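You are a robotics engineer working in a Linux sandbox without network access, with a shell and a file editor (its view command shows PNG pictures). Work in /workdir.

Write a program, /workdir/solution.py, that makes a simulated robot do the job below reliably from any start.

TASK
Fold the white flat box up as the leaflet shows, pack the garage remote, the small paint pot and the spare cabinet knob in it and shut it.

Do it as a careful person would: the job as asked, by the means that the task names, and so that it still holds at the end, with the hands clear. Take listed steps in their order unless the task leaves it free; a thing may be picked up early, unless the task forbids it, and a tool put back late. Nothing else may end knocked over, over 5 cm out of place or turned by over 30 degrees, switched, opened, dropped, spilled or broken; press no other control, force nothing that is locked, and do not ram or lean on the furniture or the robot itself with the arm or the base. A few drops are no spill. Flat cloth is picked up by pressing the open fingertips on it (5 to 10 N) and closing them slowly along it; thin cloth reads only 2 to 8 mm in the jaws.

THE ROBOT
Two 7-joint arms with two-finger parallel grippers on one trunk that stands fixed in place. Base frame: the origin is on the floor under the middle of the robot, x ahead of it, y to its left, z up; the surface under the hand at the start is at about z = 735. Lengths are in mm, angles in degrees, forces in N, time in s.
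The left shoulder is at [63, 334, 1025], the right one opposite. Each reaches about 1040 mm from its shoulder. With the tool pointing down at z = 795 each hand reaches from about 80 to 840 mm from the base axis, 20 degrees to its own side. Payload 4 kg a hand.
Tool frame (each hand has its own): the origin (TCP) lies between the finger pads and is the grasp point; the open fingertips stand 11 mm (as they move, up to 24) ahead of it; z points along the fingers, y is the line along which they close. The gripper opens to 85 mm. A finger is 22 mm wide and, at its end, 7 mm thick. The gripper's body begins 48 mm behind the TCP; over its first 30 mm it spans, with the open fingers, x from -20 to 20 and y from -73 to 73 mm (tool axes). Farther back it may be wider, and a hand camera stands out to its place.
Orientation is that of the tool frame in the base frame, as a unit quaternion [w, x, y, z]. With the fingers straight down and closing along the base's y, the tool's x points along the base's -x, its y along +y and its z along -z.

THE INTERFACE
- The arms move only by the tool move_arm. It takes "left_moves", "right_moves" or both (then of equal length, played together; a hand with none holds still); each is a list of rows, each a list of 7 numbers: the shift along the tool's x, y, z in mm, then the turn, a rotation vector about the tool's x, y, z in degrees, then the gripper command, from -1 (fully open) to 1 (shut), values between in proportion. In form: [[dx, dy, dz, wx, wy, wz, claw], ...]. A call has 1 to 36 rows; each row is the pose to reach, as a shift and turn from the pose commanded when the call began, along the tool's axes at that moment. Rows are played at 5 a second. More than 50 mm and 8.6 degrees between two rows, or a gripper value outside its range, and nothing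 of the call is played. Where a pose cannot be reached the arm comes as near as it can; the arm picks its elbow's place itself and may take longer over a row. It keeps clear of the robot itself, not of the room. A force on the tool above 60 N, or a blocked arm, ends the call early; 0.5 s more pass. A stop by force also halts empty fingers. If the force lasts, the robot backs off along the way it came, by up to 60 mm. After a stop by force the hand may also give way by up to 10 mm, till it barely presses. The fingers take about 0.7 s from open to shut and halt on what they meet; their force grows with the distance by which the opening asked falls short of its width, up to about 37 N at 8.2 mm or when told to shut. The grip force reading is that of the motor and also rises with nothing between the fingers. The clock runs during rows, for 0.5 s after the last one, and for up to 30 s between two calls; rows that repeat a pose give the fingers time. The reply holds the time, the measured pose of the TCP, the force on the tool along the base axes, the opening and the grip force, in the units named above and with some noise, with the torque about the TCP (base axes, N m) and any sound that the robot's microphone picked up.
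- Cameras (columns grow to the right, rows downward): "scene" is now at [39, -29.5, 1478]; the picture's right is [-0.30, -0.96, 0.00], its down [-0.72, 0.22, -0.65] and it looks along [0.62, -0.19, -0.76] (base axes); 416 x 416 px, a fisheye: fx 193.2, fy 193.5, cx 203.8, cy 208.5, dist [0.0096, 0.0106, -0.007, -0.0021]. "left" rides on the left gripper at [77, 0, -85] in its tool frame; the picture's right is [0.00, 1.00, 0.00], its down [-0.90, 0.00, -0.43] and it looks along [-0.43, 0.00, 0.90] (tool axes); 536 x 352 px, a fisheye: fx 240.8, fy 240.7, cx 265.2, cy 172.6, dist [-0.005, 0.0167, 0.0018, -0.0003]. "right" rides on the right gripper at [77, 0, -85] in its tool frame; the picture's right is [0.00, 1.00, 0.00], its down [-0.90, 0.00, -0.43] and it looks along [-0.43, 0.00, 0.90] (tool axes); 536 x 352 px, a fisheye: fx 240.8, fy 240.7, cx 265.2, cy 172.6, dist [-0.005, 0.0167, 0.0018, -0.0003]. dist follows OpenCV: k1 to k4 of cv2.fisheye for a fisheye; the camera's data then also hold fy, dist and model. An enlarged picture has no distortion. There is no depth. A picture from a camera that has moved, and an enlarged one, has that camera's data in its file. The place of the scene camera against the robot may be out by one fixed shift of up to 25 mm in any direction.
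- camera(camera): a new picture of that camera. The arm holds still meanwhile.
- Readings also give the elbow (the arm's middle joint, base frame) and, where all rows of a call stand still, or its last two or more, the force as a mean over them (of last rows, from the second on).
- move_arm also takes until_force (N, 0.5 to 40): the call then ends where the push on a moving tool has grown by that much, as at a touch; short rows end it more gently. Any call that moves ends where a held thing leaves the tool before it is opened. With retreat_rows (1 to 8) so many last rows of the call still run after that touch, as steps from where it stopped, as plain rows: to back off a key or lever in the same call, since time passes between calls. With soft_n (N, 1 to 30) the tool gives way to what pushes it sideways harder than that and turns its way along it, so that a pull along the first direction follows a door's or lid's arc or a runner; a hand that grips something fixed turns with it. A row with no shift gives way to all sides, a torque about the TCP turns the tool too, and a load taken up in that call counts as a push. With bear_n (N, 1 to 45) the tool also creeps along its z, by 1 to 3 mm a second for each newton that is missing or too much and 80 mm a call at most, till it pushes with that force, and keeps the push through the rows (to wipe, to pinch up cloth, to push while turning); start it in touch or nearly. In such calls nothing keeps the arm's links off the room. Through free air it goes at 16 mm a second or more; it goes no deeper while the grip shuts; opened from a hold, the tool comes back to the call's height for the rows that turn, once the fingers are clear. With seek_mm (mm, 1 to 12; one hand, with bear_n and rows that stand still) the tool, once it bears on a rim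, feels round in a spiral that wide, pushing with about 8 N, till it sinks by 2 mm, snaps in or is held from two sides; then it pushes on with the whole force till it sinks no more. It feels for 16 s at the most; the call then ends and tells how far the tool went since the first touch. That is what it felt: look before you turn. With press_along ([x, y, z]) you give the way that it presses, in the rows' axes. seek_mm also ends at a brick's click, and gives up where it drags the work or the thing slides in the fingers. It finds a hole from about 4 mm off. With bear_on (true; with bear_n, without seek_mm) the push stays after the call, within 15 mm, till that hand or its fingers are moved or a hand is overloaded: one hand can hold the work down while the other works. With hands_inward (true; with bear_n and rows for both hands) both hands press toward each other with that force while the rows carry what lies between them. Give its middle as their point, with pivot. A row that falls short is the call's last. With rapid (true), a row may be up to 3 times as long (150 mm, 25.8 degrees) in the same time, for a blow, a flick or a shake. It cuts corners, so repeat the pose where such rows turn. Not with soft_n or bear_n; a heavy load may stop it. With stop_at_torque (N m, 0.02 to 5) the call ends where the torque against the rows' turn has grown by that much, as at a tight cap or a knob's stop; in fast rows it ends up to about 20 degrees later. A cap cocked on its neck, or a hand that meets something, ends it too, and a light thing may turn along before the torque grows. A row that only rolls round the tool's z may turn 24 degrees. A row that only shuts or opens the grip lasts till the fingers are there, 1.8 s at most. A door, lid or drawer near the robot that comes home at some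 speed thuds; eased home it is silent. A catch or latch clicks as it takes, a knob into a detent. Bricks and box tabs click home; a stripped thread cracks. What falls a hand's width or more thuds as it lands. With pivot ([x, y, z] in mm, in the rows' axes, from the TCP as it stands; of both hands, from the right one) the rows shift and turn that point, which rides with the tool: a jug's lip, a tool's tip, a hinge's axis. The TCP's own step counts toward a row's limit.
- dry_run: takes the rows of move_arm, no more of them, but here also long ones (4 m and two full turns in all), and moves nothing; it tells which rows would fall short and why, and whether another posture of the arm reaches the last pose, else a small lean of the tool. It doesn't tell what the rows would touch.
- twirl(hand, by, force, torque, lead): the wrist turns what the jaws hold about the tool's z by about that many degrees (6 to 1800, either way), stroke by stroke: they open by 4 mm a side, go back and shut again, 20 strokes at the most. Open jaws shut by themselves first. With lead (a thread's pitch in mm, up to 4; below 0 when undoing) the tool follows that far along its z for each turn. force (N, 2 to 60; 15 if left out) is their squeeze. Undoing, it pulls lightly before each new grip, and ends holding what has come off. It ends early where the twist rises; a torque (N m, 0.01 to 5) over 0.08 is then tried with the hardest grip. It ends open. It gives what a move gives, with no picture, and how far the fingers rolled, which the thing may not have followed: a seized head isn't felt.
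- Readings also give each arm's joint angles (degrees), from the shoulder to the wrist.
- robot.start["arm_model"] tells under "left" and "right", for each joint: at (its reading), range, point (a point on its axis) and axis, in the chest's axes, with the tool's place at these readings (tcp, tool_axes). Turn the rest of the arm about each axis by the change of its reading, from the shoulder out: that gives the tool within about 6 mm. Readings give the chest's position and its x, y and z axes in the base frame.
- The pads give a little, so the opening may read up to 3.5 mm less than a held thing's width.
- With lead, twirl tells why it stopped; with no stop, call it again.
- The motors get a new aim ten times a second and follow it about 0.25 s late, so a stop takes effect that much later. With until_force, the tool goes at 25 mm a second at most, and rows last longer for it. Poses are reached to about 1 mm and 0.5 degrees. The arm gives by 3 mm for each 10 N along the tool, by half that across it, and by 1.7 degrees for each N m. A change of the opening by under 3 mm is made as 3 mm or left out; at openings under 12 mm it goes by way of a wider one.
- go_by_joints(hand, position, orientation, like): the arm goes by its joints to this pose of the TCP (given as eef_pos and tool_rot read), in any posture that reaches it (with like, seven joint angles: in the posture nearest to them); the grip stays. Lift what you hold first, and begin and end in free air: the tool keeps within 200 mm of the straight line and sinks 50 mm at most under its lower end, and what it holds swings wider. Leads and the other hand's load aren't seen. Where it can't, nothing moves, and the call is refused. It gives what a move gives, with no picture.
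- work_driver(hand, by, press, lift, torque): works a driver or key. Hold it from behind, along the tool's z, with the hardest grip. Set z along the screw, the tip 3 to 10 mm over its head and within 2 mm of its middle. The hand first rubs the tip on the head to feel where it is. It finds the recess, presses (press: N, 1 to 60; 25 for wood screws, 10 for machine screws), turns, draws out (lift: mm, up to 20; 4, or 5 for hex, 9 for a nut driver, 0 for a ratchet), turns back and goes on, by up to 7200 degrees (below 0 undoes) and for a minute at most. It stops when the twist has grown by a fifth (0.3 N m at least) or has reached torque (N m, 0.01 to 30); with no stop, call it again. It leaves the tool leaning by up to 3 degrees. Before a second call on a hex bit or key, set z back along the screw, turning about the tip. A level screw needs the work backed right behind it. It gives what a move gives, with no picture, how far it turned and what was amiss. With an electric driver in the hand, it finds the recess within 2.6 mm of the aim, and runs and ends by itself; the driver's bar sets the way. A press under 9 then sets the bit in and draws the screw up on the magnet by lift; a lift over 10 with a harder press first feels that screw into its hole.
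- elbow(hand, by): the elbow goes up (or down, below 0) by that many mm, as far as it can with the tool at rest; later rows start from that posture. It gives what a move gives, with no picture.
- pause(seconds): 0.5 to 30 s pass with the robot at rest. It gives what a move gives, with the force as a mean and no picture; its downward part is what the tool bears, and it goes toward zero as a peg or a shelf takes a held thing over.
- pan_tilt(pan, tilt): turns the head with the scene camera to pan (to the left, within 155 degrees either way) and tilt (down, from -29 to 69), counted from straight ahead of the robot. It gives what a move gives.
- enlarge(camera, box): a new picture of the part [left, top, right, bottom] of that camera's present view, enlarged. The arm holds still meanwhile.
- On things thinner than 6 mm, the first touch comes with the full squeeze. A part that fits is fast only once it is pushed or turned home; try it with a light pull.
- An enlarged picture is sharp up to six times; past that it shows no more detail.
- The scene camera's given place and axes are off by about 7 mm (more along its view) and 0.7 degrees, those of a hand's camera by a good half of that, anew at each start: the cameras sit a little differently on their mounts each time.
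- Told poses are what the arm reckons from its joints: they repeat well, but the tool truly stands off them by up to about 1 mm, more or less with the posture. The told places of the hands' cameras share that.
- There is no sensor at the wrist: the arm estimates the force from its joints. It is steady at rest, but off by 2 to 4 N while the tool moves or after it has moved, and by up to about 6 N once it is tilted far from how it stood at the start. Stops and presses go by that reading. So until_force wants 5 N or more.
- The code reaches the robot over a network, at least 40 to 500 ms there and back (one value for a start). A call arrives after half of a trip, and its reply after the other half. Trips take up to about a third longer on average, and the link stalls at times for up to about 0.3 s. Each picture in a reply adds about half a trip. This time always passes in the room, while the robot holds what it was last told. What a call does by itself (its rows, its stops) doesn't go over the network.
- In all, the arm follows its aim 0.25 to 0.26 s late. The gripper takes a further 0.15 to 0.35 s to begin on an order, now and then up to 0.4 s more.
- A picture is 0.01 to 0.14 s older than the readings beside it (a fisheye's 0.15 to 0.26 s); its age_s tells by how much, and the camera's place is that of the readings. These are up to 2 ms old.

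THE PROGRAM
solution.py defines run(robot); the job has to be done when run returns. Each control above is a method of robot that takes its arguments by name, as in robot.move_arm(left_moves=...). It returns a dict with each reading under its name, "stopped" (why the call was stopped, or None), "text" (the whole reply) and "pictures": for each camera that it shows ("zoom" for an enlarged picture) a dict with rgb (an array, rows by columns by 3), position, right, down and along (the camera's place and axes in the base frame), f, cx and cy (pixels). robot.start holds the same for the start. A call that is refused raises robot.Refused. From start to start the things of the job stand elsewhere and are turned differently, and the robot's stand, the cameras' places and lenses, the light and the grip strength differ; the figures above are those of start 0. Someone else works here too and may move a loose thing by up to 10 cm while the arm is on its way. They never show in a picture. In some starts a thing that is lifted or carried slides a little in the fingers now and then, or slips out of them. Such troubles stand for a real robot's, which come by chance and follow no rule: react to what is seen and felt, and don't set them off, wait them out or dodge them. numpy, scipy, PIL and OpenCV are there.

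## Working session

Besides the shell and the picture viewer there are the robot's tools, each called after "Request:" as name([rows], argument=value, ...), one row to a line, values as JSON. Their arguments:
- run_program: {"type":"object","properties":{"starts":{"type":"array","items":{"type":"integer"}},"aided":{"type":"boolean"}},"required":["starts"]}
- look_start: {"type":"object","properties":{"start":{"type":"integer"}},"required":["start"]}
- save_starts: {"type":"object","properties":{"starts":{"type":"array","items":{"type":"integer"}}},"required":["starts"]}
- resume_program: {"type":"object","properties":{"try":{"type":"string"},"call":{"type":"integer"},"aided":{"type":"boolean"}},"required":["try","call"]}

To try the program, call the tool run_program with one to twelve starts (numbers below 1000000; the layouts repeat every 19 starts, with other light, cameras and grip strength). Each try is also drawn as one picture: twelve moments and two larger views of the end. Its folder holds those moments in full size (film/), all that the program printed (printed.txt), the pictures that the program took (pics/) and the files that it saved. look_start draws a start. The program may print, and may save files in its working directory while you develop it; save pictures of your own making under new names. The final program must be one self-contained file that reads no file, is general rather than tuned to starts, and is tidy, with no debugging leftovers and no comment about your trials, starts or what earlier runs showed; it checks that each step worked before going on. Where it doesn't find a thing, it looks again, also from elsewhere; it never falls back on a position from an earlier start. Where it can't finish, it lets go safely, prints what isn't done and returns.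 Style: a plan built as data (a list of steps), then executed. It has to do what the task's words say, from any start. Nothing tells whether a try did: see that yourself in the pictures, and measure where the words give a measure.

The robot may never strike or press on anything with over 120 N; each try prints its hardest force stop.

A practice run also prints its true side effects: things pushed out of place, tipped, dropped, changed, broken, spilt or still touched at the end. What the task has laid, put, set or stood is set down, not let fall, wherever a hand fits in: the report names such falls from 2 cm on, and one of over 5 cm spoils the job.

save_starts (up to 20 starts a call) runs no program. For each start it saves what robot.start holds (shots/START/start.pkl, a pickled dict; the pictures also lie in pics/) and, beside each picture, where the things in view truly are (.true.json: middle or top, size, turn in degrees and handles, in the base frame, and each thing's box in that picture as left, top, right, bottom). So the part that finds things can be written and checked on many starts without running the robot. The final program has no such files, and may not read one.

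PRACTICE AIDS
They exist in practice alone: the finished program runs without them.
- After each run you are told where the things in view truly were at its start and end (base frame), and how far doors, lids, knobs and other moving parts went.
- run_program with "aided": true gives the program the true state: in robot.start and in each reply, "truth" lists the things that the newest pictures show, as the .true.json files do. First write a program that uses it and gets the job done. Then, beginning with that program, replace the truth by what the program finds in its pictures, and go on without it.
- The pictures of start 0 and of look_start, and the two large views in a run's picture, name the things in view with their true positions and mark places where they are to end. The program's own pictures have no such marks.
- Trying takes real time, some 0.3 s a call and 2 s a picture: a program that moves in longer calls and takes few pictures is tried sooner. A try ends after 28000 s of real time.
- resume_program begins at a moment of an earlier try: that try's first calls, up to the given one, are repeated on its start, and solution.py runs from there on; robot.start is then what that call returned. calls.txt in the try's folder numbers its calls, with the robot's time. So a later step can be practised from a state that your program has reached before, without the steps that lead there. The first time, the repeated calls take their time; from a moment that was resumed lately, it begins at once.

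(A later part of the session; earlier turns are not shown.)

View /workdir/v/a.png

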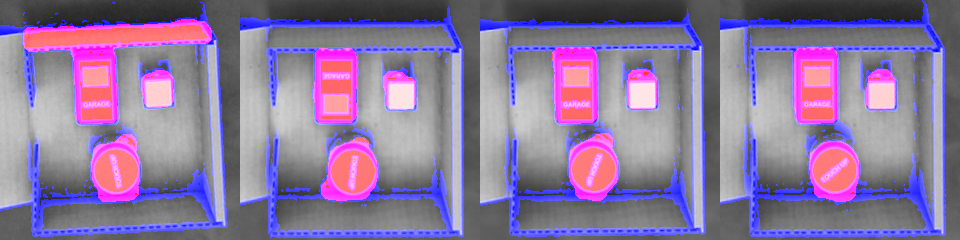

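```bash
cd /workdir && wc -l src/*.py && cat build.sh && cat src/a_base.py src/b_model.py
```

```text
  125 src/a_base.py
  124 src/b_model.py
  276 src/c_vision.py
  176 src/d_arms.py
  168 src/e_job.py
  223 src/f_things.py
  400 src/g_fold.py
   69 src/h_plan.py
   89 src/z_dev.py
 1650 total
#!/bin/bash
# ./build.sh            -> final program
# ./build.sh dev [LAST=n] [TRUE=1] [FROM=rundir:step] [TRIES=n]
cd /workdir
cat src/[a-h]_*.py > solution.py
if [ "$1" = dev ]; then shift; cat src/z_dev.py >> solution.py
python3 - "$@" <<'P'
import sys,glob,base64,zlib,pickle
o=dict(a.split('=') for a in sys.argv[1:]); res=None
if 'FROM' in o:
    sts=[]
    for e in o['FROM'].split(','):
        d,k=e.split(':'); d=sorted(glob.glob(f'runs/{d}*'),key=len)[0]; st=pickle.load(open(f'{d}/state{k}.pkl','rb')); ov=st[1]['ov']
        if ov: ov['rgb']=ov['rgb']//32*32
        if 't' not in st[1]:
            import re; t=re.findall(rf"(?:@{st[1]['n']} t=|END {st[1]['n']} )([0-9.]+)",open(f'{d}/log.txt').read()); st[1]['t']=float(t[-1])
        sts.append(st); print('resume',d[5:],'call',st[1]['n'])
    res=base64.b64encode(zlib.compress(pickle.dumps(sts),9)).decode()
open('solution.py','a').write(f"LAST={o.get('LAST')}\nTRUE_ANGLES={o.get('TRUE',0)}\nKEEP={o.get('KEEP',1)}\nTRIES={o.get('TRIES','TRIES')}\nRESUME={res!r}\n")
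P
fi
python3 -m pyflakes solution.py 2>/dev/null | head; python3 -c "import ast;ast.parse(open('solution.py').read())"; wc -l solution.py
"""Fold a flat mailer box with two arms, pack three things in it and shut it.

Lengths are in mm, angles in degrees, forces in N.  The box frame has its
origin under the middle of the floor, X away from the robot, Y toward the front
wall (the robot's left) and Z up.
"""
import re
from collections import namedtuple

import cv2
import numpy as np
from scipy.ndimage import map_coordinates
from scipy.optimize import least_squares
from scipy.spatial.transform import Rotation

X, Y, Z = np.eye(3)
TABLE = 735.0
HANDS = ("left", "right")
SHOULDER = {"left": np.array([63.0, 334.0]), "right": np.array([63.0, -334.0])}


class Trouble(Exception):
    """A move or a look did not come out as it had to."""


# ------------------------------------------------------------------ geometry

def vec(*values):
    return np.array(values, float)


def unit(v):
    return v / np.maximum(np.linalg.norm(v, axis=-1, keepdims=True), 1e-9)


def dots(a, b):
    return np.sum(a * b, axis=-1)


def sind(angle):
    return np.sin(np.radians(angle))


def cosd(angle):
    return np.cos(np.radians(angle))


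def wrap(angle, period=360):
    return (angle + period / 2) % period - period / 2


def heading(v):
    return np.degrees(np.arctan2(v[1], v[0]))


def toward(azimuth):
    return vec(cosd(azimuth), sind(azimuth), 0)


def rot(axis, angle):
    return Rotation.from_rotvec(axis * angle, degrees=True).as_matrix()


def down(camera, lean=0, lean_to=0):
    """Tool axes with the fingers down, the hand's camera toward one azimuth
    and the wrist leaning toward another."""
    x = toward(camera)
    return rot(toward(lean_to + 90), lean) @ np.c_[x, np.cross(-Z, x), -Z]


def finger_reach(gap):
    """How far the fingertips stand ahead of the TCP at this opening."""
    return np.sqrt(57.5 ** 2 - (gap / 2 - 5.5) ** 2) - 33


def tip_drop(axes, gap):
    """How far the fingertips' lowest corner lies under their middle."""
    return 11 * abs(axes[2, 0]) + (gap / 2 + 6.5) * abs(axes[2, 1])


class Pose(namedtuple("Pose", "p axes gap")):
    """TCP position, tool axes (columns) and finger opening."""

    def shifted(self, by):
        return self._replace(p=self.p + by)

    def opened(self, gap):
        return self._replace(gap=gap)

    def tip(self, at=(0, 0, 0)):
        return self.p + self.axes @ (at + Z * finger_reach(self.gap))

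    def turn_to(self, other):
        return Rotation.from_matrix(self.axes.T @ other.axes).as_rotvec(degrees=True)

    def part_way(self, other, t):
        return Pose(self.p + (other.p - self.p) * t, self.axes @ rot(self.turn_to(other), t),
                    self.gap + (other.gap - self.gap) * t)


class Frame:
    """A place and a turn on the table."""

    def __init__(self, x, y, turn):
        self.place = vec(x, y, turn)
        self.origin = vec(x, y, TABLE)
        self.turn = turn
        self.axes = rot(Z, turn)

    def point(self, local):
        return self.origin + np.asarray(local, float) @ self.axes.T

    def local(self, point):
        return (point - self.origin) @ self.axes

    def child(self, x, y, turn):
        return Frame(*self.point([x, y, 0])[:2], self.turn + turn)

    def pose(self, local, axes, gap=0, at=(0, 0, 0)):
        """The pose that puts the fingertips' middle, or the point `at` from
        it in tool axes, at this local point."""
        axes = self.axes @ axes
        return Pose(self.point(local) - axes @ (at + Z * finger_reach(gap)), axes, gap)


# ------------------------------------------------------------------- the box

CARD = 2.8
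SIDE_HINGE, SIDE_HEIGHT, EAR_HINGE = 86.4, 53.6, 88.2
WALL_HINGE, WALL_HEIGHT, WALL_TOP, INNER_HEIGHT = 91.6, 53.0, 6.9, 51.2
LID_LENGTH, FLAP_LENGTH, WING_HINGE, WING_HEIGHT = 172.9, 46.0, 82.0, 46.5
LID_HINGE = WALL_HINGE + WALL_HEIGHT
FLAP_HINGE = LID_HINGE + LID_LENGTH
ENDS = {"near": -1, "far": 1}

# A convex panel of the flat blank: its parent, the way it lies from their
# hinge (which runs through its first corner), its corners, its cut edges.
Panel = namedtuple("Panel", "parent outward corners cuts")


def make_panels():
    def strip(parent, y0, y1, half0, half1, cuts):
        corners = [(-half0, y0), (-half1, y1), (half1, y1), (half0, y0)]
        return Panel(parent, Y * np.sign(y1 - y0), np.array(corners), cuts)

    top = LID_HINGE + WALL_TOP
    panels = {
        "floor": strip(None, -WALL_HINGE, WALL_HINGE, SIDE_HINGE, SIDE_HINGE, ()),
        "front wall": strip("floor", WALL_HINGE, LID_HINGE, 87.8, 87.8, (0, 2)),
        "wall top": strip("front wall", LID_HINGE, top, 86, 86, ()),
        "inner wall": strip("wall top", top, top + INNER_HEIGHT, 84.5, 81.5, (0, 1, 2)),
        "back wall": strip("floor", -WALL_HINGE, -LID_HINGE, 87.8, 87.8, (0, 2)),
        "lid": strip("back wall", -LID_HINGE, -FLAP_HINGE, WING_HINGE, WING_HINGE, ()),
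        "flap": strip("lid", -FLAP_HINGE, -FLAP_HINGE - FLAP_LENGTH, 78.5, 66, (0, 1, 2)),
    }
    side = [(SIDE_HINGE, -EAR_HINGE), (140, -EAR_HINGE), (140, EAR_HINGE), (SIDE_HINGE, EAR_HINGE)]
    ear = [(89, EAR_HINGE), (89, 148.5), (128, 148.5), (138.3, 130), (138.3, EAR_HINGE)]
    wing = [(WING_HINGE, -149), (101, -158), (116, -176), (128, -202), (128, -295), (WING_HINGE, -312)]
    for end, sx in ENDS.items():
        panels[f"{end} side"] = Panel("floor", sx * X, side * vec(sx, 1), (1,))
        panels[f"{end} wing"] = Panel("lid", sx * X, wing * vec(sx, 1), (0, 1, 2, 3, 4))
        for wall, sy in (("front", 1), ("back", -1)):
            panels[f"{end} {wall} ear"] = Panel(f"{end} side", sy * Y, ear * vec(sx, sy), (1, 2, 3))
    return panels


def edge_normals(corners):
    along = unit(np.roll(corners, -1, axis=0) - corners)
    normals = np.c_[along[:, 1], -along[:, 0]]
    return normals * np.sign(dots(normals, corners - corners.mean(axis=0)))[:, None]


def edge_samples(panel, spacing=5):
    """Points along a panel's edges, their outward directions, and which lie on a cut."""
    points, outward, cut = [], [], []
    ends = np.roll(panel.corners, -1, axis=0)
    for i, (a, b, normal) in enumerate(zip(panel.corners, ends, edge_normals(panel.corners))):
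        length = np.linalg.norm(b - a)
        for s in np.arange(4, length - 3, spacing):
            points.append([*(a + (b - a) * s / length), CARD / 2])
            outward.append([*normal, 0])
            cut.append(i in panel.cuts)
    return np.array(points), np.array(outward), np.array(cut)


PANELS = make_panels()
NORMALS = {name: edge_normals(panel.corners) for name, panel in PANELS.items()}
SAMPLES = {name: edge_samples(panel) for name, panel in PANELS.items()}


def family(name):
    """A panel and all that hang on it."""
    names = [name]
    for other, panel in PANELS.items():
        if panel.parent in names:
            names.append(other)
    return names


LID_PARTS = family("back wall")
TRAY_PARTS = [name for name in PANELS if name not in LID_PARTS]
SHUT = {"back wall": 88, "lid": 93, "flap": 88, "near wing": 90, "far wing": 90}


class Box:
    """Where the box lies and how far each of its creases is folded."""

    def __init__(self, frame, angles):
        self.frame = frame
        self.angles = {name: angles.get(name, 0.0) for name in PANELS}
        self.placed = {"floor": (frame.axes, frame.origin)}
        for name, panel in PANELS.items():
            if panel.parent:
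                axes, origin = self.placed[panel.parent]
                hinge = vec(*panel.corners[0], CARD / 2)
                fold = rot(np.cross(panel.outward, Z), self.angles[name])
                self.placed[name] = axes @ fold, origin + axes @ (hinge - fold @ hinge)

    def moved(self, frame):
        return Box(frame, self.angles)

    def folded(self, angles):
        return Box(self.frame, {**self.angles, **angles})

    def on(self, name, flat):
        """Where points of a panel, given as in the flat blank, now are."""
        axes, origin = self.placed[name]
        return origin + np.asarray(flat, float) @ axes.T

    def outlines(self):
        return [self.on(name, np.c_[panel.corners, np.full(len(panel.corners), CARD / 2)])
                for name, panel in PANELS.items()]

    def first_card(self, eye, points, skip=None):
        """How far beyond each point (below 0: before it) the sight line first meets card."""
        reach = np.linalg.norm(points - eye, axis=1)
        rays = (points - eye) / reach[:, None]
        first = np.full(len(points), np.inf)
        for name, (axes, origin) in self.placed.items():
            if name != skip:
                start, way = (eye - origin) @ axes, rays @ axes
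                t = (CARD / 2 - start[2]) / np.where(np.abs(way[:, 2]) < 1e-9, 1e-9, way[:, 2])
                hit = start[:2] + t[:, None] * way[:, :2]
                limits = dots(NORMALS[name], PANELS[name].corners) + 0.7
                inside = np.all(hit @ NORMALS[name].T < limits, axis=1) & (t > 0)
                first = np.where(inside, np.minimum(first, t - reach), first)
        return first
```

```bash
cd /workdir && cat src/c_vision.py
```

```text
# -------------------------------------------------------------------- seeing

TABLE_TINT = vec(-0.175, -0.11)  # log red/green and blue/green of the table, less those of white
HAND_DOUBT = (4, 4, 9, 0.4, 0.4, 0.4)  # how far a camera may be off its told place and axes
MOUNT_DOUBT = {"scene": (15, 15, 20, 0.7, 0.7, 0.7), "left": HAND_DOUBT, "right": HAND_DOUBT}


class View:
    """A picture, its camera, and what its colours tell apart."""

    def __init__(self, camera, picture, mounts):
        self.camera, self.picture, self.mounts = camera, picture, mounts
        rgb = picture["rgb"].astype(np.float32)
        soft = np.log(cv2.GaussianBlur(rgb, (0, 0), 0.8) + 6)
        tint = soft[..., ::2] - soft[..., 1:2]
        lit = tint[::3, ::3][soft[::3, ::3, 1] > 3.6]
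        green = -lit.sum(axis=1)
        low, high = np.percentile(green, [85, 97])
        table = np.median(lit[(green >= low) & (green <= high)], axis=0)
        for _ in range(3):
            table = np.median(lit[np.linalg.norm(lit - table, axis=1) < 0.1], axis=0)
        self.foreign = np.linalg.norm(tint - table, axis=2) / np.linalg.norm(TABLE_TINT)
        self.foreign[soft[..., 1] < 3.2] = 1
        level = np.median(rgb[..., 1][self.foreign < 0.5])
        red, blue = np.moveaxis(rgb[..., ::2] / np.exp(table - TABLE_TINT) / level, 2, 0)
        self.light = np.minimum(red, blue)
        self.brown = red - blue
        self.contrast = cv2.morphologyEx(soft, cv2.MORPH_GRADIENT, np.ones((3, 3))).max(axis=2)

    def place(self, mount=None):
        """The camera's position and axes, allowing for how it sits on its mount."""
        mount = self.mounts[self.camera] if mount is None else mount
        told = np.c_[self.picture["right"], self.picture["down"], self.picture["along"]]
        return self.picture["position"] + told @ mount[:3], told @ rot(mount[3:6], 1)

    def pixels(self, points, mount=None):
        eye, axes = self.place(mount)
        x, y, z = np.moveaxis((points - eye) @ axes, -1, 0)
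        lens = self.picture
        if lens.get("model") == "fisheye":
            radius = np.hypot(x, y) + 1e-9
            angle = np.minimum(np.arctan2(radius, z), 1.5)
            scale = angle * np.polyval([*lens["dist"][::-1], 1], angle ** 2) / radius
        else:
            scale = 1 / np.maximum(z, 1e-6)
        return np.stack([lens["cx"] + lens["f"] * x * scale,
                         lens["cy"] + lens.get("fy", lens["f"]) * y * scale], axis=-1)

    def read(self, layer, pixels):
        """A layer's values at these pixels; NaN outside the picture."""
        return map_coordinates(layer, [pixels[..., 1], pixels[..., 0]], order=1, cval=np.nan)


class Grid:
    """Square cells over a part of the table; rows run along x, columns along y."""

    def __init__(self, low, high, cell):
        self.low, self.cell = vec(*low), cell
        self.xy = np.stack(np.meshgrid(np.arange(low[0], high[0], cell), np.arange(low[1], high[1], cell),
                                       indexing="ij"), axis=-1).astype(float)
        self.shape = self.xy.shape[:2]

    def index(self, xy):
        return (np.asarray(xy)[..., :2] - self.low) / self.cell

    def sample(self, views, layer, height=0):
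        """A layer of the pictures, laid out at this height over the table."""
        points = np.dstack([self.xy, np.full(self.shape, TABLE + height)])
        result = np.full(self.shape, np.nan, np.float32)
        for view in views:
            result = np.where(np.isnan(result), view.read(getattr(view, layer), view.pixels(points)), result)
        return result

    def fill(self, outlines):
        mask = np.zeros(self.shape, np.uint8)
        for outline in outlines:
            corners = np.round(self.index(outline)[:, ::-1] * 16).astype(np.int32)
            cv2.fillConvexPoly(mask, cv2.convexHull(corners), 1, shift=4)
        return mask

    def distance(self, mask):
        """Distance of each cell from the nearest one in the mask."""
        return cv2.distanceTransform((mask == 0).astype(np.uint8), cv2.DIST_L2, 5) * self.cell

    def at(self, values, xy):
        return map_coordinates(values, np.moveaxis(self.index(np.atleast_2d(xy)), -1, 0), order=1)


def shadow(points, eye, height=0):
    """Where sight lines through the points meet a level plane."""
    return eye + (points - eye) * ((TABLE + height - eye[2]) / (points[:, 2:] - eye[2]))


def search_box(views, box, reach, turns):
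    """The box moved and turned to where its silhouette best fits the pictures."""
    centre, size, cell = box.frame.origin[:2], 440, 4
    whole = Grid(centre - size - reach, centre + size + reach, cell)
    part = Grid(centre - size, centre + size, cell)
    foreign, light = whole.sample(views, "foreign", CARD), whole.sample(views, "light", CARD)
    table = (foreign < 0.5).astype(np.float32)
    card = ((foreign > 0.5) & (light > 1)).astype(np.float32)
    eye, best = views[0].place()[0], (-np.inf, None)
    for turn in turns:
        trial = box.moved(box.frame.child(0, 0, turn))
        inside = part.fill(shadow(outline, eye, CARD) for outline in trial.outlines())
        ring = ((part.distance(inside) < 16) & (inside == 0)).astype(np.float32)
        rim = ((part.distance(1 - inside) < 24) & (inside == 1)).astype(np.float32)
        score = (cv2.matchTemplate(table, ring / ring.sum() - inside / np.float32(inside.sum()), cv2.TM_CCORR)
                 + cv2.matchTemplate(card - table, rim / rim.sum(), cv2.TM_CCORR))
        if score.max() > best[0]:
            shift = np.array(np.unravel_index(score.argmax(), score.shape)) * cell - reach
            best = score.max(), Frame(*(centre + shift), trial.frame.turn)
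    return box.moved(best[1])


# Points on the box that a view should show: the panel, the point as in the flat blank,
# its pixel, the direction across the edge there, mm per pixel, and whether it is the
# middle of a brown cut (else a white rim against the table).
Marks = namedtuple("Marks", "panel flat pixel across scale brown")


def expected_marks(view, box, names, cuts_only=False):
    eye, found = view.place()[0], []
    for name in names:
        flat, outward, cut = SAMPLES[name]
        axes = box.placed[name][0]
        sight = unit(box.on(name, flat) - eye) @ axes
        side = unit(np.cross(sight, np.cross(Z, outward)))
        side *= np.sign(dots(side, outward))[:, None]
        brown = cut & (dots(sight, outward) < -0.62)
        rim = np.where(cut[:, None], -np.sign(sight[:, 2:]) * Z, side) * CARD / 2
        flat = flat + np.where(brown[:, None], 0, rim)
        points, side = box.on(name, flat), side @ axes.T
        shown = box.first_card(eye, points, name) > -2.5
        clear = np.isinf(box.first_card(eye, points + 4 * side, name)) & (np.abs(sight[:, 2]) > 0.15)
        pixel = view.pixels(points)
        keep = shown & (brown | clear) & (cut | (not cuts_only)) & ~np.isnan(view.read(view.light, pixel))
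        pixel = pixel[keep]
        along = view.pixels(points[keep] + np.cross(Z, outward[keep]) @ axes.T) - pixel
        across = unit(along[:, ::-1] * [1, -1])
        step = dots(view.pixels(points[keep] + side[keep]) - pixel, across)
        found.append((np.full(keep.sum(), name, object), flat[keep], pixel, across * np.sign(step)[:, None],
                      1 / np.maximum(np.abs(step), 1e-3), brown[keep]))
    return Marks(*map(np.concatenate, zip(*found)))


def mark_strength(view, marks, offsets):
    """How clearly (1: well enough) each mark shows at these offsets in pixels across its edge."""
    def profile(layer, shift):
        at = marks.pixel[:, None] + marks.across[:, None] * (offsets + shift)[..., None]
        along = (marks.across[:, ::-1] * [1, -1])[:, None] * (1.4 / marks.scale)[:, None, None]
        return sum(view.read(layer, at + k * along) for k in (-1, 0, 1)) / 3

    beside = (2 + CARD / marks.scale)[:, None]
    step = (profile(view.light, -0.8) - profile(view.light, 0.8)) / 0.2
    step *= (profile(view.foreign, beside) < 0.5) & (profile(view.foreign, -2.5) > 0.6)
    line = profile(view.brown, 0) - np.maximum(profile(view.brown, -beside), profile(view.brown, beside))
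    return np.nan_to_num(np.where(marks.brown[:, None], line / 0.12, step))


def find_marks(view, box, names, reach):
    """The marks that show within reach of where they should, at their true pixels."""
    marks = expected_marks(view, box, names)
    offsets = np.arange(-40, 40.1, 0.5)
    offsets = offsets[np.abs(offsets) <= reach / np.percentile(marks.scale, 10) + 1.5]
    strength = mark_strength(view, marks, offsets[None])
    near = np.abs(offsets) <= reach / marks.scale[:, None] + 1
    peak = np.clip((strength * near).argmax(axis=1), 1, len(offsets) - 2)
    before, top, after = (strength[np.arange(len(peak)), peak + k] for k in (-1, 0, 1))
    good = (top > 1) & (top >= before) & (top >= after) & (before > 0) & (after > 0)
    offset = offsets[peak] + 0.25 * (after - before) / np.maximum(2 * top - before - after, 1e-6)
    marks = marks._replace(pixel=marks.pixel + marks.across * offset[:, None])
    return Marks(*(column[good] for column in marks)), len(good)


def fit_box(views, box, reaches, names=PANELS, hinges=(), cameras=()):
    """Fit the box's place, some of its creases and some cameras' mounts to the pictures.
    Returns the box and the share of the expected marks that agree with it."""
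    mounts = views[0].mounts
    doubt = np.concatenate([MOUNT_DOUBT[camera] for camera in cameras] + [[]])
    start = np.r_[box.frame.place, [box.angles[name] for name in hinges]]
    loose = np.r_[100, 100, 30, np.full(len(hinges), 8)]

    def unpack(values):
        trial = Box(Frame(*values[:3]), {**box.angles, **dict(zip(hinges, values[3:]))})
        return trial, dict(zip(cameras, values[len(start):].reshape(-1, 6)))

    def misses(values):
        trial, trial_mounts = unpack(values)
        result = []
        for view, (marks, _) in zip(views, found):
            points = np.zeros_like(marks.flat)
            for name in set(marks.panel):
                points[marks.panel == name] = trial.on(name, marks.flat[marks.panel == name])
            result.append(dots(view.pixels(points, trial_mounts.get(view.camera)) - marks.pixel, marks.across))
        return np.concatenate(result)

    def cost(values):
        miss = misses(values)
        return np.r_[miss / (1 + (miss / soft) ** 2) ** 0.4,
                     (values[:len(start)] - start) / loose, values[len(start):] / doubt]

    values = np.concatenate([start] + [mounts[camera] for camera in cameras])
    for reach in reaches:
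        found = [find_marks(view, box, names, reach) for view in views]
        soft = max(0.7, reach / 4)
        values = least_squares(cost, values, max_nfev=15).x
        box, fitted = unpack(values)
        mounts.update(fitted)
    return box, np.sum(np.abs(misses(values)) < 1.5) / max(1, sum(count for _, count in found))


def evidence(views, box, names, cuts_only):
    """For each mark on these panels, how well (0 to 1) it shows where the box has it."""
    strengths = [mark_strength(view, expected_marks(view, box, names, cuts_only), vec(-0.7, 0, 0.7)[None])
                 for view in views]
    return np.clip(np.concatenate(strengths).mean(axis=1) - 0.3, 0, 1)


def measure_crease(views, box, name):
    """The box with one crease at the angle where the cut edges beyond it show best."""
    trials = [box.folded({name: angle}) for angle in range(-30 * ("ear" in name), 166, 2)]
    scores = [evidence(views, trial, family(name), True).sum() for trial in trials]
    if max(scores) < 2:
        raise Trouble(f"the {name} is not seen")
    return trials[int(np.argmax(scores))]


def measure_lid(views, box, unknown):
    """The box with its back wall and lid at the angles whose silhouette, then whose edges, fit best.
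    `unknown` tells for points on the table whether something else may hide it there."""
    centre, eye = box.frame.origin[:2], views[0].place()[0]
    grid = Grid(centre - (250, 450), centre + (400, 250), 3)
    votes = np.sign(np.nan_to_num(grid.sample(views, "foreign") - 0.5))
    votes[(votes > 0) & unknown(grid.xy)] = 0

    def cover(trial):
        return np.sum(votes * grid.fill(shadow(outline, eye) for outline in trial.outlines()))

    trials = [max((box.folded({"back wall": back, "lid": lid}) for lid in range(-4, 172 - back, 3) if lid < 90),
                  key=cover) for back in range(2, 95, 6)]
    trials = [fit_box(views, trial, (9, 5, 2), hinges=("back wall", "lid"))[0]
              for trial in sorted(trials, key=cover)[-5:]]
    return max(trials + [box.folded(SHUT)], key=lambda trial: cover(trial) / 6 + np.sum(evidence(views, trial, PANELS, False) - 0.3))


Blob = namedtuple("Blob", "xy across width length area dark blue")


def off_the_card(view, grid, height):
    """The cells that sharp outlines set off from the plain card around them."""
    plain = (grid.sample([view], "contrast", height) < 0.13).astype(np.uint8)
    _, labels, stats, _ = cv2.connectedComponentsWithStats(plain, connectivity=4)
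    card = (plain > 0) & (stats[:, cv2.CC_STAT_AREA][labels] * grid.cell ** 2 > 2500)
    return grid.distance(grid.distance(card) > 10) < 9


def find_blobs(views, grid, mask, height):
    """The separate patches of a mask, with the direction of their short side and their colours."""
    light, brown = grid.sample(views, "light", height), grid.sample(views, "brown", height)
    mask = cv2.morphologyEx(mask.astype(np.uint8), cv2.MORPH_CLOSE, np.ones((3, 3)))
    mask = cv2.morphologyEx(mask, cv2.MORPH_OPEN, np.ones((3, 3)))
    blobs = []
    for contour in cv2.findContours(mask, cv2.RETR_LIST, cv2.CHAIN_APPROX_NONE)[0]:
        area = (cv2.contourArea(contour) + len(contour) / 2) * grid.cell ** 2
        if 400 < area < 6000:
            rim = grid.xy[contour[:, 0, 1], contour[:, 0, 0]].astype(np.float32)
            xy, sides, turn = cv2.minAreaRect(rim)
            inside = grid.fill([rim]) > 0
            if mask[inside].mean() > 0.6:
                blobs.append(Blob(vec(*xy), turn + 90 * (sides[0] > sides[1]), min(sides) + grid.cell,
                                  max(sides) + grid.cell, area, np.mean(light[inside] < 0.8),
                                  np.mean(brown[inside] < -0.4)))
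    return blobs
```

```bash
cd /workdir && cat src/d_arms.py src/e_job.py
```

```text
# ------------------------------------------------------------------ the arms

HOME = {"left": Pose(vec(380, 460, 1060), down(0), 46), "right": Pose(vec(380, -460, 1060), down(0), 46)}
HOME_POSTURE = [0, 15, 0, 100, 0, 65, 0]
WRIST = 309  # from the TCP back to the wrist's bend
GIVE = vec(0.6, 0.6, 0.47)  # how far an arm gives under a newton


def wrist_offset(hand, pose):
    return pose.p - WRIST * pose.axes[:, 2] - vec(*SHOULDER[hand], 1025)


def out_of_reach(hand, pose):
    """By how much the wrist is too near to its shoulder, or too far from it."""
    distance = np.linalg.norm(wrist_offset(hand, pose))
    return max(0, 275 - distance, distance - 695)


def within_reach(hand, pose):
    """The pose, leaning about its fingertips as little as the reach allows."""
    outward = heading(pose.p[:2] - SHOULDER[hand])
    leaning = []
    for lean in sorted(range(-40, 41, 4), key=abs):
        axes = rot(toward(outward + 90), lean) @ pose.axes
        leaning.append(Pose(pose.tip() - axes[:, 2] * finger_reach(pose.gap), axes, pose.gap))
    return min(leaning, key=lambda option: out_of_reach(hand, option))


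def lean_and_roll(axes):
    pivot = unit(np.cross(-Z, axes[:, 2]))
    lean = pivot * np.degrees(np.arccos(np.clip(-axes[2, 2], -1, 1)))
    return lean, heading(rot(lean, -1) @ axes[:, 0])


class Arms:
    """The robot's calls, with moves given as poses in the base frame."""

    def __init__(self, robot):
        self.robot = robot
        self.reading = robot.start
        self.aim = {hand: self.pose(hand) for hand in HANDS}
        self.clicks = 0

    def call(self, name, **arguments):
        try:
            reply = getattr(self.robot, name)(**arguments)
        except self.robot.Refused as refusal:
            raise Trouble(f"{name} was refused: {refusal}") from None
        if "left_eef_pos" in reply:
            self.reading = reply
        self.clicks += "".join(re.findall(r"heard:.*", reply["text"])).count("click")
        return reply

    def pose(self, hand):
        w, x, y, z = self.reading[f"{hand}_tool_rot"]
        return Pose(vec(*self.reading[f"{hand}_eef_pos"]), Rotation.from_quat([x, y, z, w]).as_matrix(),
                    float(np.clip(self.reading[f"{hand}_finger_gap"], 0, 85)))

    def force(self, hand):
        return vec(*self.reading[f"{hand}_contact_force"])

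    def aim_here(self, hand):
        self.aim[hand] = self.pose(hand).opened(self.aim[hand].gap)

    def wait(self, seconds):
        for part in np.diff([*range(0, seconds, 30), seconds]):
            self.call("pause", seconds=float(part))

    def row(self, hand, pose):
        aim = self.aim[hand]
        claw = np.clip(1 - pose.gap / 42.5, -1, 1)
        return [float(v) for v in (*(pose.p - aim.p) @ aim.axes, *aim.turn_to(pose), claw)]

    def fill_in(self, ways, mm):
        """The ways of the hands, cut into rows that are played together."""
        rows, last = [], {hand: self.aim[hand] for hand in ways}
        for i in range(max(map(len, ways.values()))):
            goal = {hand: way[min(i, len(way) - 1)] for hand, way in ways.items()}
            count = int(np.ceil(max(max(np.linalg.norm(goal[hand].p - pose.p) / mm,
                                        np.linalg.norm(pose.turn_to(goal[hand])) / 8, 0.5)
                                    for hand, pose in last.items()) - 1e-6))
            rows += [{hand: last[hand].part_way(goal[hand], (k + 1) / count) for hand in ways}
                     for k in range(count)]
            last = goal
        return rows

    def move(self, ways, mm=40, **options):
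        """Move hands through their lists of poses, by at most `mm` a row.
        Returns whether a touch that was asked for ended the move."""
        rows = self.fill_in(ways, mm)
        while rows:
            count = 1
            while count < min(36, len(rows)) and all(np.linalg.norm(self.aim[hand].turn_to(pose)) < 160
                                                     for hand, pose in rows[count].items()):
                count += 1
            reply = self.call("move_arm", **options, **{
                f"{hand}_moves": [self.row(hand, row[hand]) for row in rows[:count]] for hand in ways})
            self.aim.update(rows[count - 1])
            if reply["stopped"]:
                meant = dict(self.aim)
                for hand in HANDS:
                    self.aim_here(hand)
                if "left the tool" in reply["text"]:
                    done = min(int(re.search(r"row (\d+)", reply["text"]).group(1)), len(rows) - 1)
                    return self.move({hand: [row.get(hand, meant[hand]) for row in rows[done:]]
                                      for hand in HANDS}, mm, **options)
                if "until_force" in options:
                    return True
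                raise Trouble(f"the arm was stopped: {reply['stopped']}")
            if "short by" in reply["text"]:
                for hand in ways:
                    if f"{hand} hand out of reach" in reply["text"]:
                        self.aim_here(hand)
                if any(np.linalg.norm(self.aim[hand].p - rows[count - 1][hand].p) > 12 for hand in ways):
                    raise Trouble("a pose is out of reach")
            rows = rows[count:]
        return False

    def go(self, hand, *poses, mm=40, **options):
        return self.move({hand: poses}, mm, **options)

    def rise(self, hand, by, mm=25):
        self.go(hand, self.aim[hand].shifted(by * Z), mm=mm)

    def roll_between(self, hand, start, goal, joint):
        """The roll from one pose to another that suits the last joint, and that joint's angle after it."""
        swing = wrap(heading(wrist_offset(hand, goal)) - heading(wrist_offset(hand, start)))
        roll = wrap(lean_and_roll(goal.axes)[1] - lean_and_roll(start.axes)[1])
        sense = -1 if hand == "left" else 1
        return min(((roll + k, joint + sense * (roll + k - swing)) for k in (-360, 0, 360)),
                   key=lambda option: abs(option[1]))

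    def route(self, hand, goal, over):
        """Up to this height over the table, across, and down to the goal."""
        start = self.aim[hand]
        a, b = (pose.shifted(Z * max(0, TABLE + over - pose.p[2])) for pose in (start, goal))
        (lean0, roll0), (lean1, _) = lean_and_roll(start.axes), lean_and_roll(goal.axes)
        roll, _ = self.roll_between(hand, start, goal, self.reading[f"{hand}_joint angles"][6])
        across = [a.part_way(b, t)._replace(axes=rot(lean0 + (lean1 - lean0) * t, 1) @ down(roll0 + roll * t))
                  for t in np.linspace(0, 1, 7)]
        return [within_reach(hand, pose) for pose in across] + [goal]

    def travel(self, goals, over):
        self.move({hand: self.route(hand, goal, over) for hand, goal in goals.items()}, mm=45)

    def park(self, over):
        away = {hand: HOME[hand] for hand in HANDS if np.linalg.norm(self.aim[hand].p - HOME[hand].p) > 5}
        if away:
            self.travel(away, over)

    def settle_posture(self):
        """Give both parked arms the elbow-up posture that all the work starts from."""
        x, y, z, w = map(float, Rotation.from_matrix(down(0)).as_quat())
        for hand in HANDS:
            self.call("go_by_joints", hand=hand, position=HOME[hand].p.tolist(), orientation=[w, x, y, z],
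                      like=HOME_POSTURE)
            self.aim_here(hand)

    def press(self, hand, touching, push):
        """From just above a touching pose, press down till the tool feels the force `push`."""
        self.go(hand, touching.shifted(4 * Z), mm=10)
        free = self.force(hand)
        self.go(hand, touching.shifted(-3 * Z), mm=3)
        for i in range(4):
            missing = push - (self.force(hand) - free)
            if i and np.abs(missing).max() < 2.5:
                break
            self.go(hand, self.aim[hand].shifted(-missing * GIVE), mm=4)
        if abs(self.pose(hand).p[2] - touching.p[2]) > 7:
            raise Trouble("the card is not at the height where it should be")

    def ease_off(self, hand):
        """Take the press off without dragging what lies under the fingers."""
        self.go(hand, self.aim[hand]._replace(p=self.pose(hand).p + 2 * Z), mm=5)


# ------------------------------------------------------- what the robot knows

# A thing to pack: its size, the height at which its silhouette is taken, how high over its base
# the fingertips hold it, its place in the box, and the direction of the jaws there.
Thing = namedtuple("Thing", "width length height middle grip spot jaws")
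THINGS = {
    "garage remote": Thing(42, 70, 17, 8, 3, (-30, -24), 90),
    "small paint pot": Thing(48, 48, 26, 20, 8, (44, -8), 90),
    "spare cabinet knob": Thing(30, 30, 25, 21, 10, (-28, 40), 0),
}
MAP = Grid((150, -780), (1020, 820), 3)


def pick_blob(name, blobs):
    """The patch that looks most like this thing, if one does."""
    thing = THINGS[name]

    def unlike(blob):
        size = sum((excess / (thing.width / 2 if excess > 0 else 7)) ** 2
                   for excess in (blob.width - thing.width - 3, blob.length - thing.length - 3))
        if name == "small paint pot":
            return size + 6 * max(0, 0.35 - blob.blue)
        return size + 8 * blob.blue + (6 * max(0, 0.45 - blob.dark) if name == "garage remote" else 0)

    best = min(blobs, key=unlike, default=None)
    return best if best and unlike(best) < 2.5 else None


class Job:
    """The arms, and all that has been seen and felt so far."""

    def __init__(self, robot):
        self.arms = Arms(robot)
        self.mounts = {camera: np.zeros(6) for camera in MOUNT_DOUBT}
        self.overview = None  # the scene camera's whole picture
        self.box = self.stations = None
        self.latched = self.back_raised = False
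        self.table = self.fixtures = None  # masks on MAP
        self.things = {}  # name: Blob, of those that lie on the table
        self.packed = set()
        self.carrying = None

    def view(self, camera):
        return View(camera, self.arms.call("camera", camera=camera)["pictures"][camera], self.mounts)

    def hand_view(self, hand):
        self.arms.call("pause", seconds=0.5)
        return self.view(hand)

    def zoom(self, point, half):
        u, v = np.clip(self.overview.pixels(point), half, np.array(self.overview.light.shape[::-1]) - half)
        box = [int(u - half), int(v - half), int(u + half), int(v + half)]
        return View("scene", self.arms.call("enlarge", camera="scene", box=box)["pictures"]["zoom"], self.mounts)

    def table_views(self):
        return [self.zoom(vec(480, y, TABLE), 64) for y in (20, 470, -430)]

    def box_views(self, box):
        return [self.zoom(box.on("floor", (0, 30, 0)), 46), self.zoom(box.on("lid", (0, -235, 0)), 46)]

    def headroom(self):
        """A height at which the hands pass over the box."""
        return max(110, np.concatenate(self.box.outlines())[:, 2].max() - TABLE + 55) if self.box else 300

    def travel(self, **goals):
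        self.arms.travel(goals, self.headroom())

    def park(self):
        self.arms.park(self.headroom())

    def locate_box(self, views):
        """Follow the box by the panels whose creases are known; search for it if it has moved."""
        names = TRAY_PARTS if self.back_raised else PANELS
        box, share = fit_box(views, self.box, (9, 4, 2), names)
        if share < 0.45:
            found = search_box(self.table_views(), self.box, 140, range(-36, 37, 4))
            views[:] = self.box_views(found)
            box, share = max((box, share), fit_box(views, found, (12, 6, 3, 2), names), key=lambda fit: fit[1])
            if share < 0.3:
                raise Trouble("the box is not seen where it could be")
        self.box = box

    def look(self, *creases):
        """With the hands out of the way, see where the box is and how these creases stand."""
        self.park()
        views = self.box_views(self.box)
        self.locate_box(views)
        if self.back_raised:
            hidden = (self.fixtures | ~self.table).astype(np.float32)
            self.box = measure_lid(views, self.box, lambda xy: MAP.at(hidden, xy) > 0)
        for name in creases:
            self.box = measure_crease(views, self.box, name)
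        if creases:
            self.box, _ = fit_box(views, self.box, (3, 2), hinges=creases)

    def from_box(self, grid, eye, height=0):
        """Distance of each cell from the box's silhouette."""
        return grid.distance(grid.fill(shadow(outline, eye, height) for outline in self.box.outlines()))

    def survey(self):
        """Map the table, what stands on it, and the things to pack."""
        self.park()
        views = self.table_views()
        eye = views[0].place()[0]
        foreign = MAP.sample(views, "foreign")
        green = cv2.morphologyEx((foreign < 0.5).astype(np.uint8), cv2.MORPH_OPEN, np.ones((5, 5)))
        _, labels, stats, _ = cv2.connectedComponentsWithStats(green)
        large = 1 + np.flatnonzero(stats[1:, cv2.CC_STAT_AREA] > 0.1 * stats[1:, cv2.CC_STAT_AREA].max())
        self.table = MAP.fill([MAP.xy[np.isin(labels, large)]]) > 0
        others = (foreign > 0.5) & (self.from_box(MAP, eye) > 8) & (MAP.distance(~self.table) > 6)
        blobs = find_blobs(views, MAP, others, 0)
        self.things = {}
        for name, thing in THINGS.items():
            blob = None if name in self.packed else pick_blob(name, blobs)
            if blob:
                blobs = [other for other in blobs if other is not blob]
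                others &= np.linalg.norm(MAP.xy - blob.xy, axis=2) > blob.length * 0.65 + 4
                self.things[name] = blob._replace(xy=shadow(vec(*blob.xy, TABLE)[None], eye, thing.middle)[0, :2])
        self.fixtures = cv2.morphologyEx(others.astype(np.uint8), cv2.MORPH_OPEN, np.ones((5, 5))) > 0

    def choose_stations(self):
        """Where the box is to lie for work at its near and far ends: on the table, clear of what stands behind."""
        x, y = MAP.xy[..., 0], MAP.xy[..., 1]
        band = (y > -290) & (y < 230)
        edge = x[self.table & band].min() + 12
        behind = x[self.fixtures & band & (x > edge + 250)].min(initial=1000)
        self.stations = {"near": Frame(max(edge + 100, 440), 70, 0),
                         "far": Frame(max(edge + 100, min(440, behind - 225)), 70, 0)}


def clear_view(job):
    job.arms.call("pan_tilt", pan=5, tilt=56)
    job.park()
    job.arms.settle_posture()
    job.overview = job.view("scene")


def find_blank(job):
    """See the blank from the head and from several hand poses: that tells its true place,
    and how each camera sits on its mount."""
    job.park()
    rough = search_box(job.table_views(), Box(Frame(480, 60, 0), {}), 240, range(-60, 61, 4))
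    before, share = fit_box(job.box_views(rough), rough, (12, 6, 3, 2))
    if share < 0.1:
        raise Trouble("the blank is not seen")
    views = []
    for hand, stops in (("left", ((20, 0), (100, 90), (-50, -90))), ("right", ((-180, 0), (-120, 90), (-250, -90)))):
        for y, camera in stops:
            pose = before.frame.pose((0, y, 140), down(camera - before.frame.turn))
            job.arms.travel({hand: within_reach(hand, pose)}, 150)
            views.append(job.hand_view(hand))
        job.arms.park(150)
    scene = job.box_views(before)
    after, _ = fit_box(scene, before, (12, 6, 3, 2))
    if np.abs(after.frame.place - before.frame.place).max() > 3:
        raise Trouble("the blank was moved meanwhile")
    box, share = fit_box(views, search_box(views[:1], after, 48, (-2, 0, 2)), (14, 7, 3, 2), cameras=HANDS)
    middle = (0, -80, 0)
    job.mounts["scene"][:3] += (box.frame.point(middle) - after.frame.point(middle)) @ scene[0].place()[1]
    box, _ = fit_box(views + scene, box, (6, 4, 2, 2), cameras=tuple(MOUNT_DOUBT))
    if share < 0.35 or fit_box(scene, box, (2,))[1] < 0.6:
        job.mounts.update({camera: np.zeros(6) for camera in MOUNT_DOUBT})
        raise Trouble("the cameras do not agree on the blank")
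    job.box = box
    job.survey()
    job.choose_stations()
```

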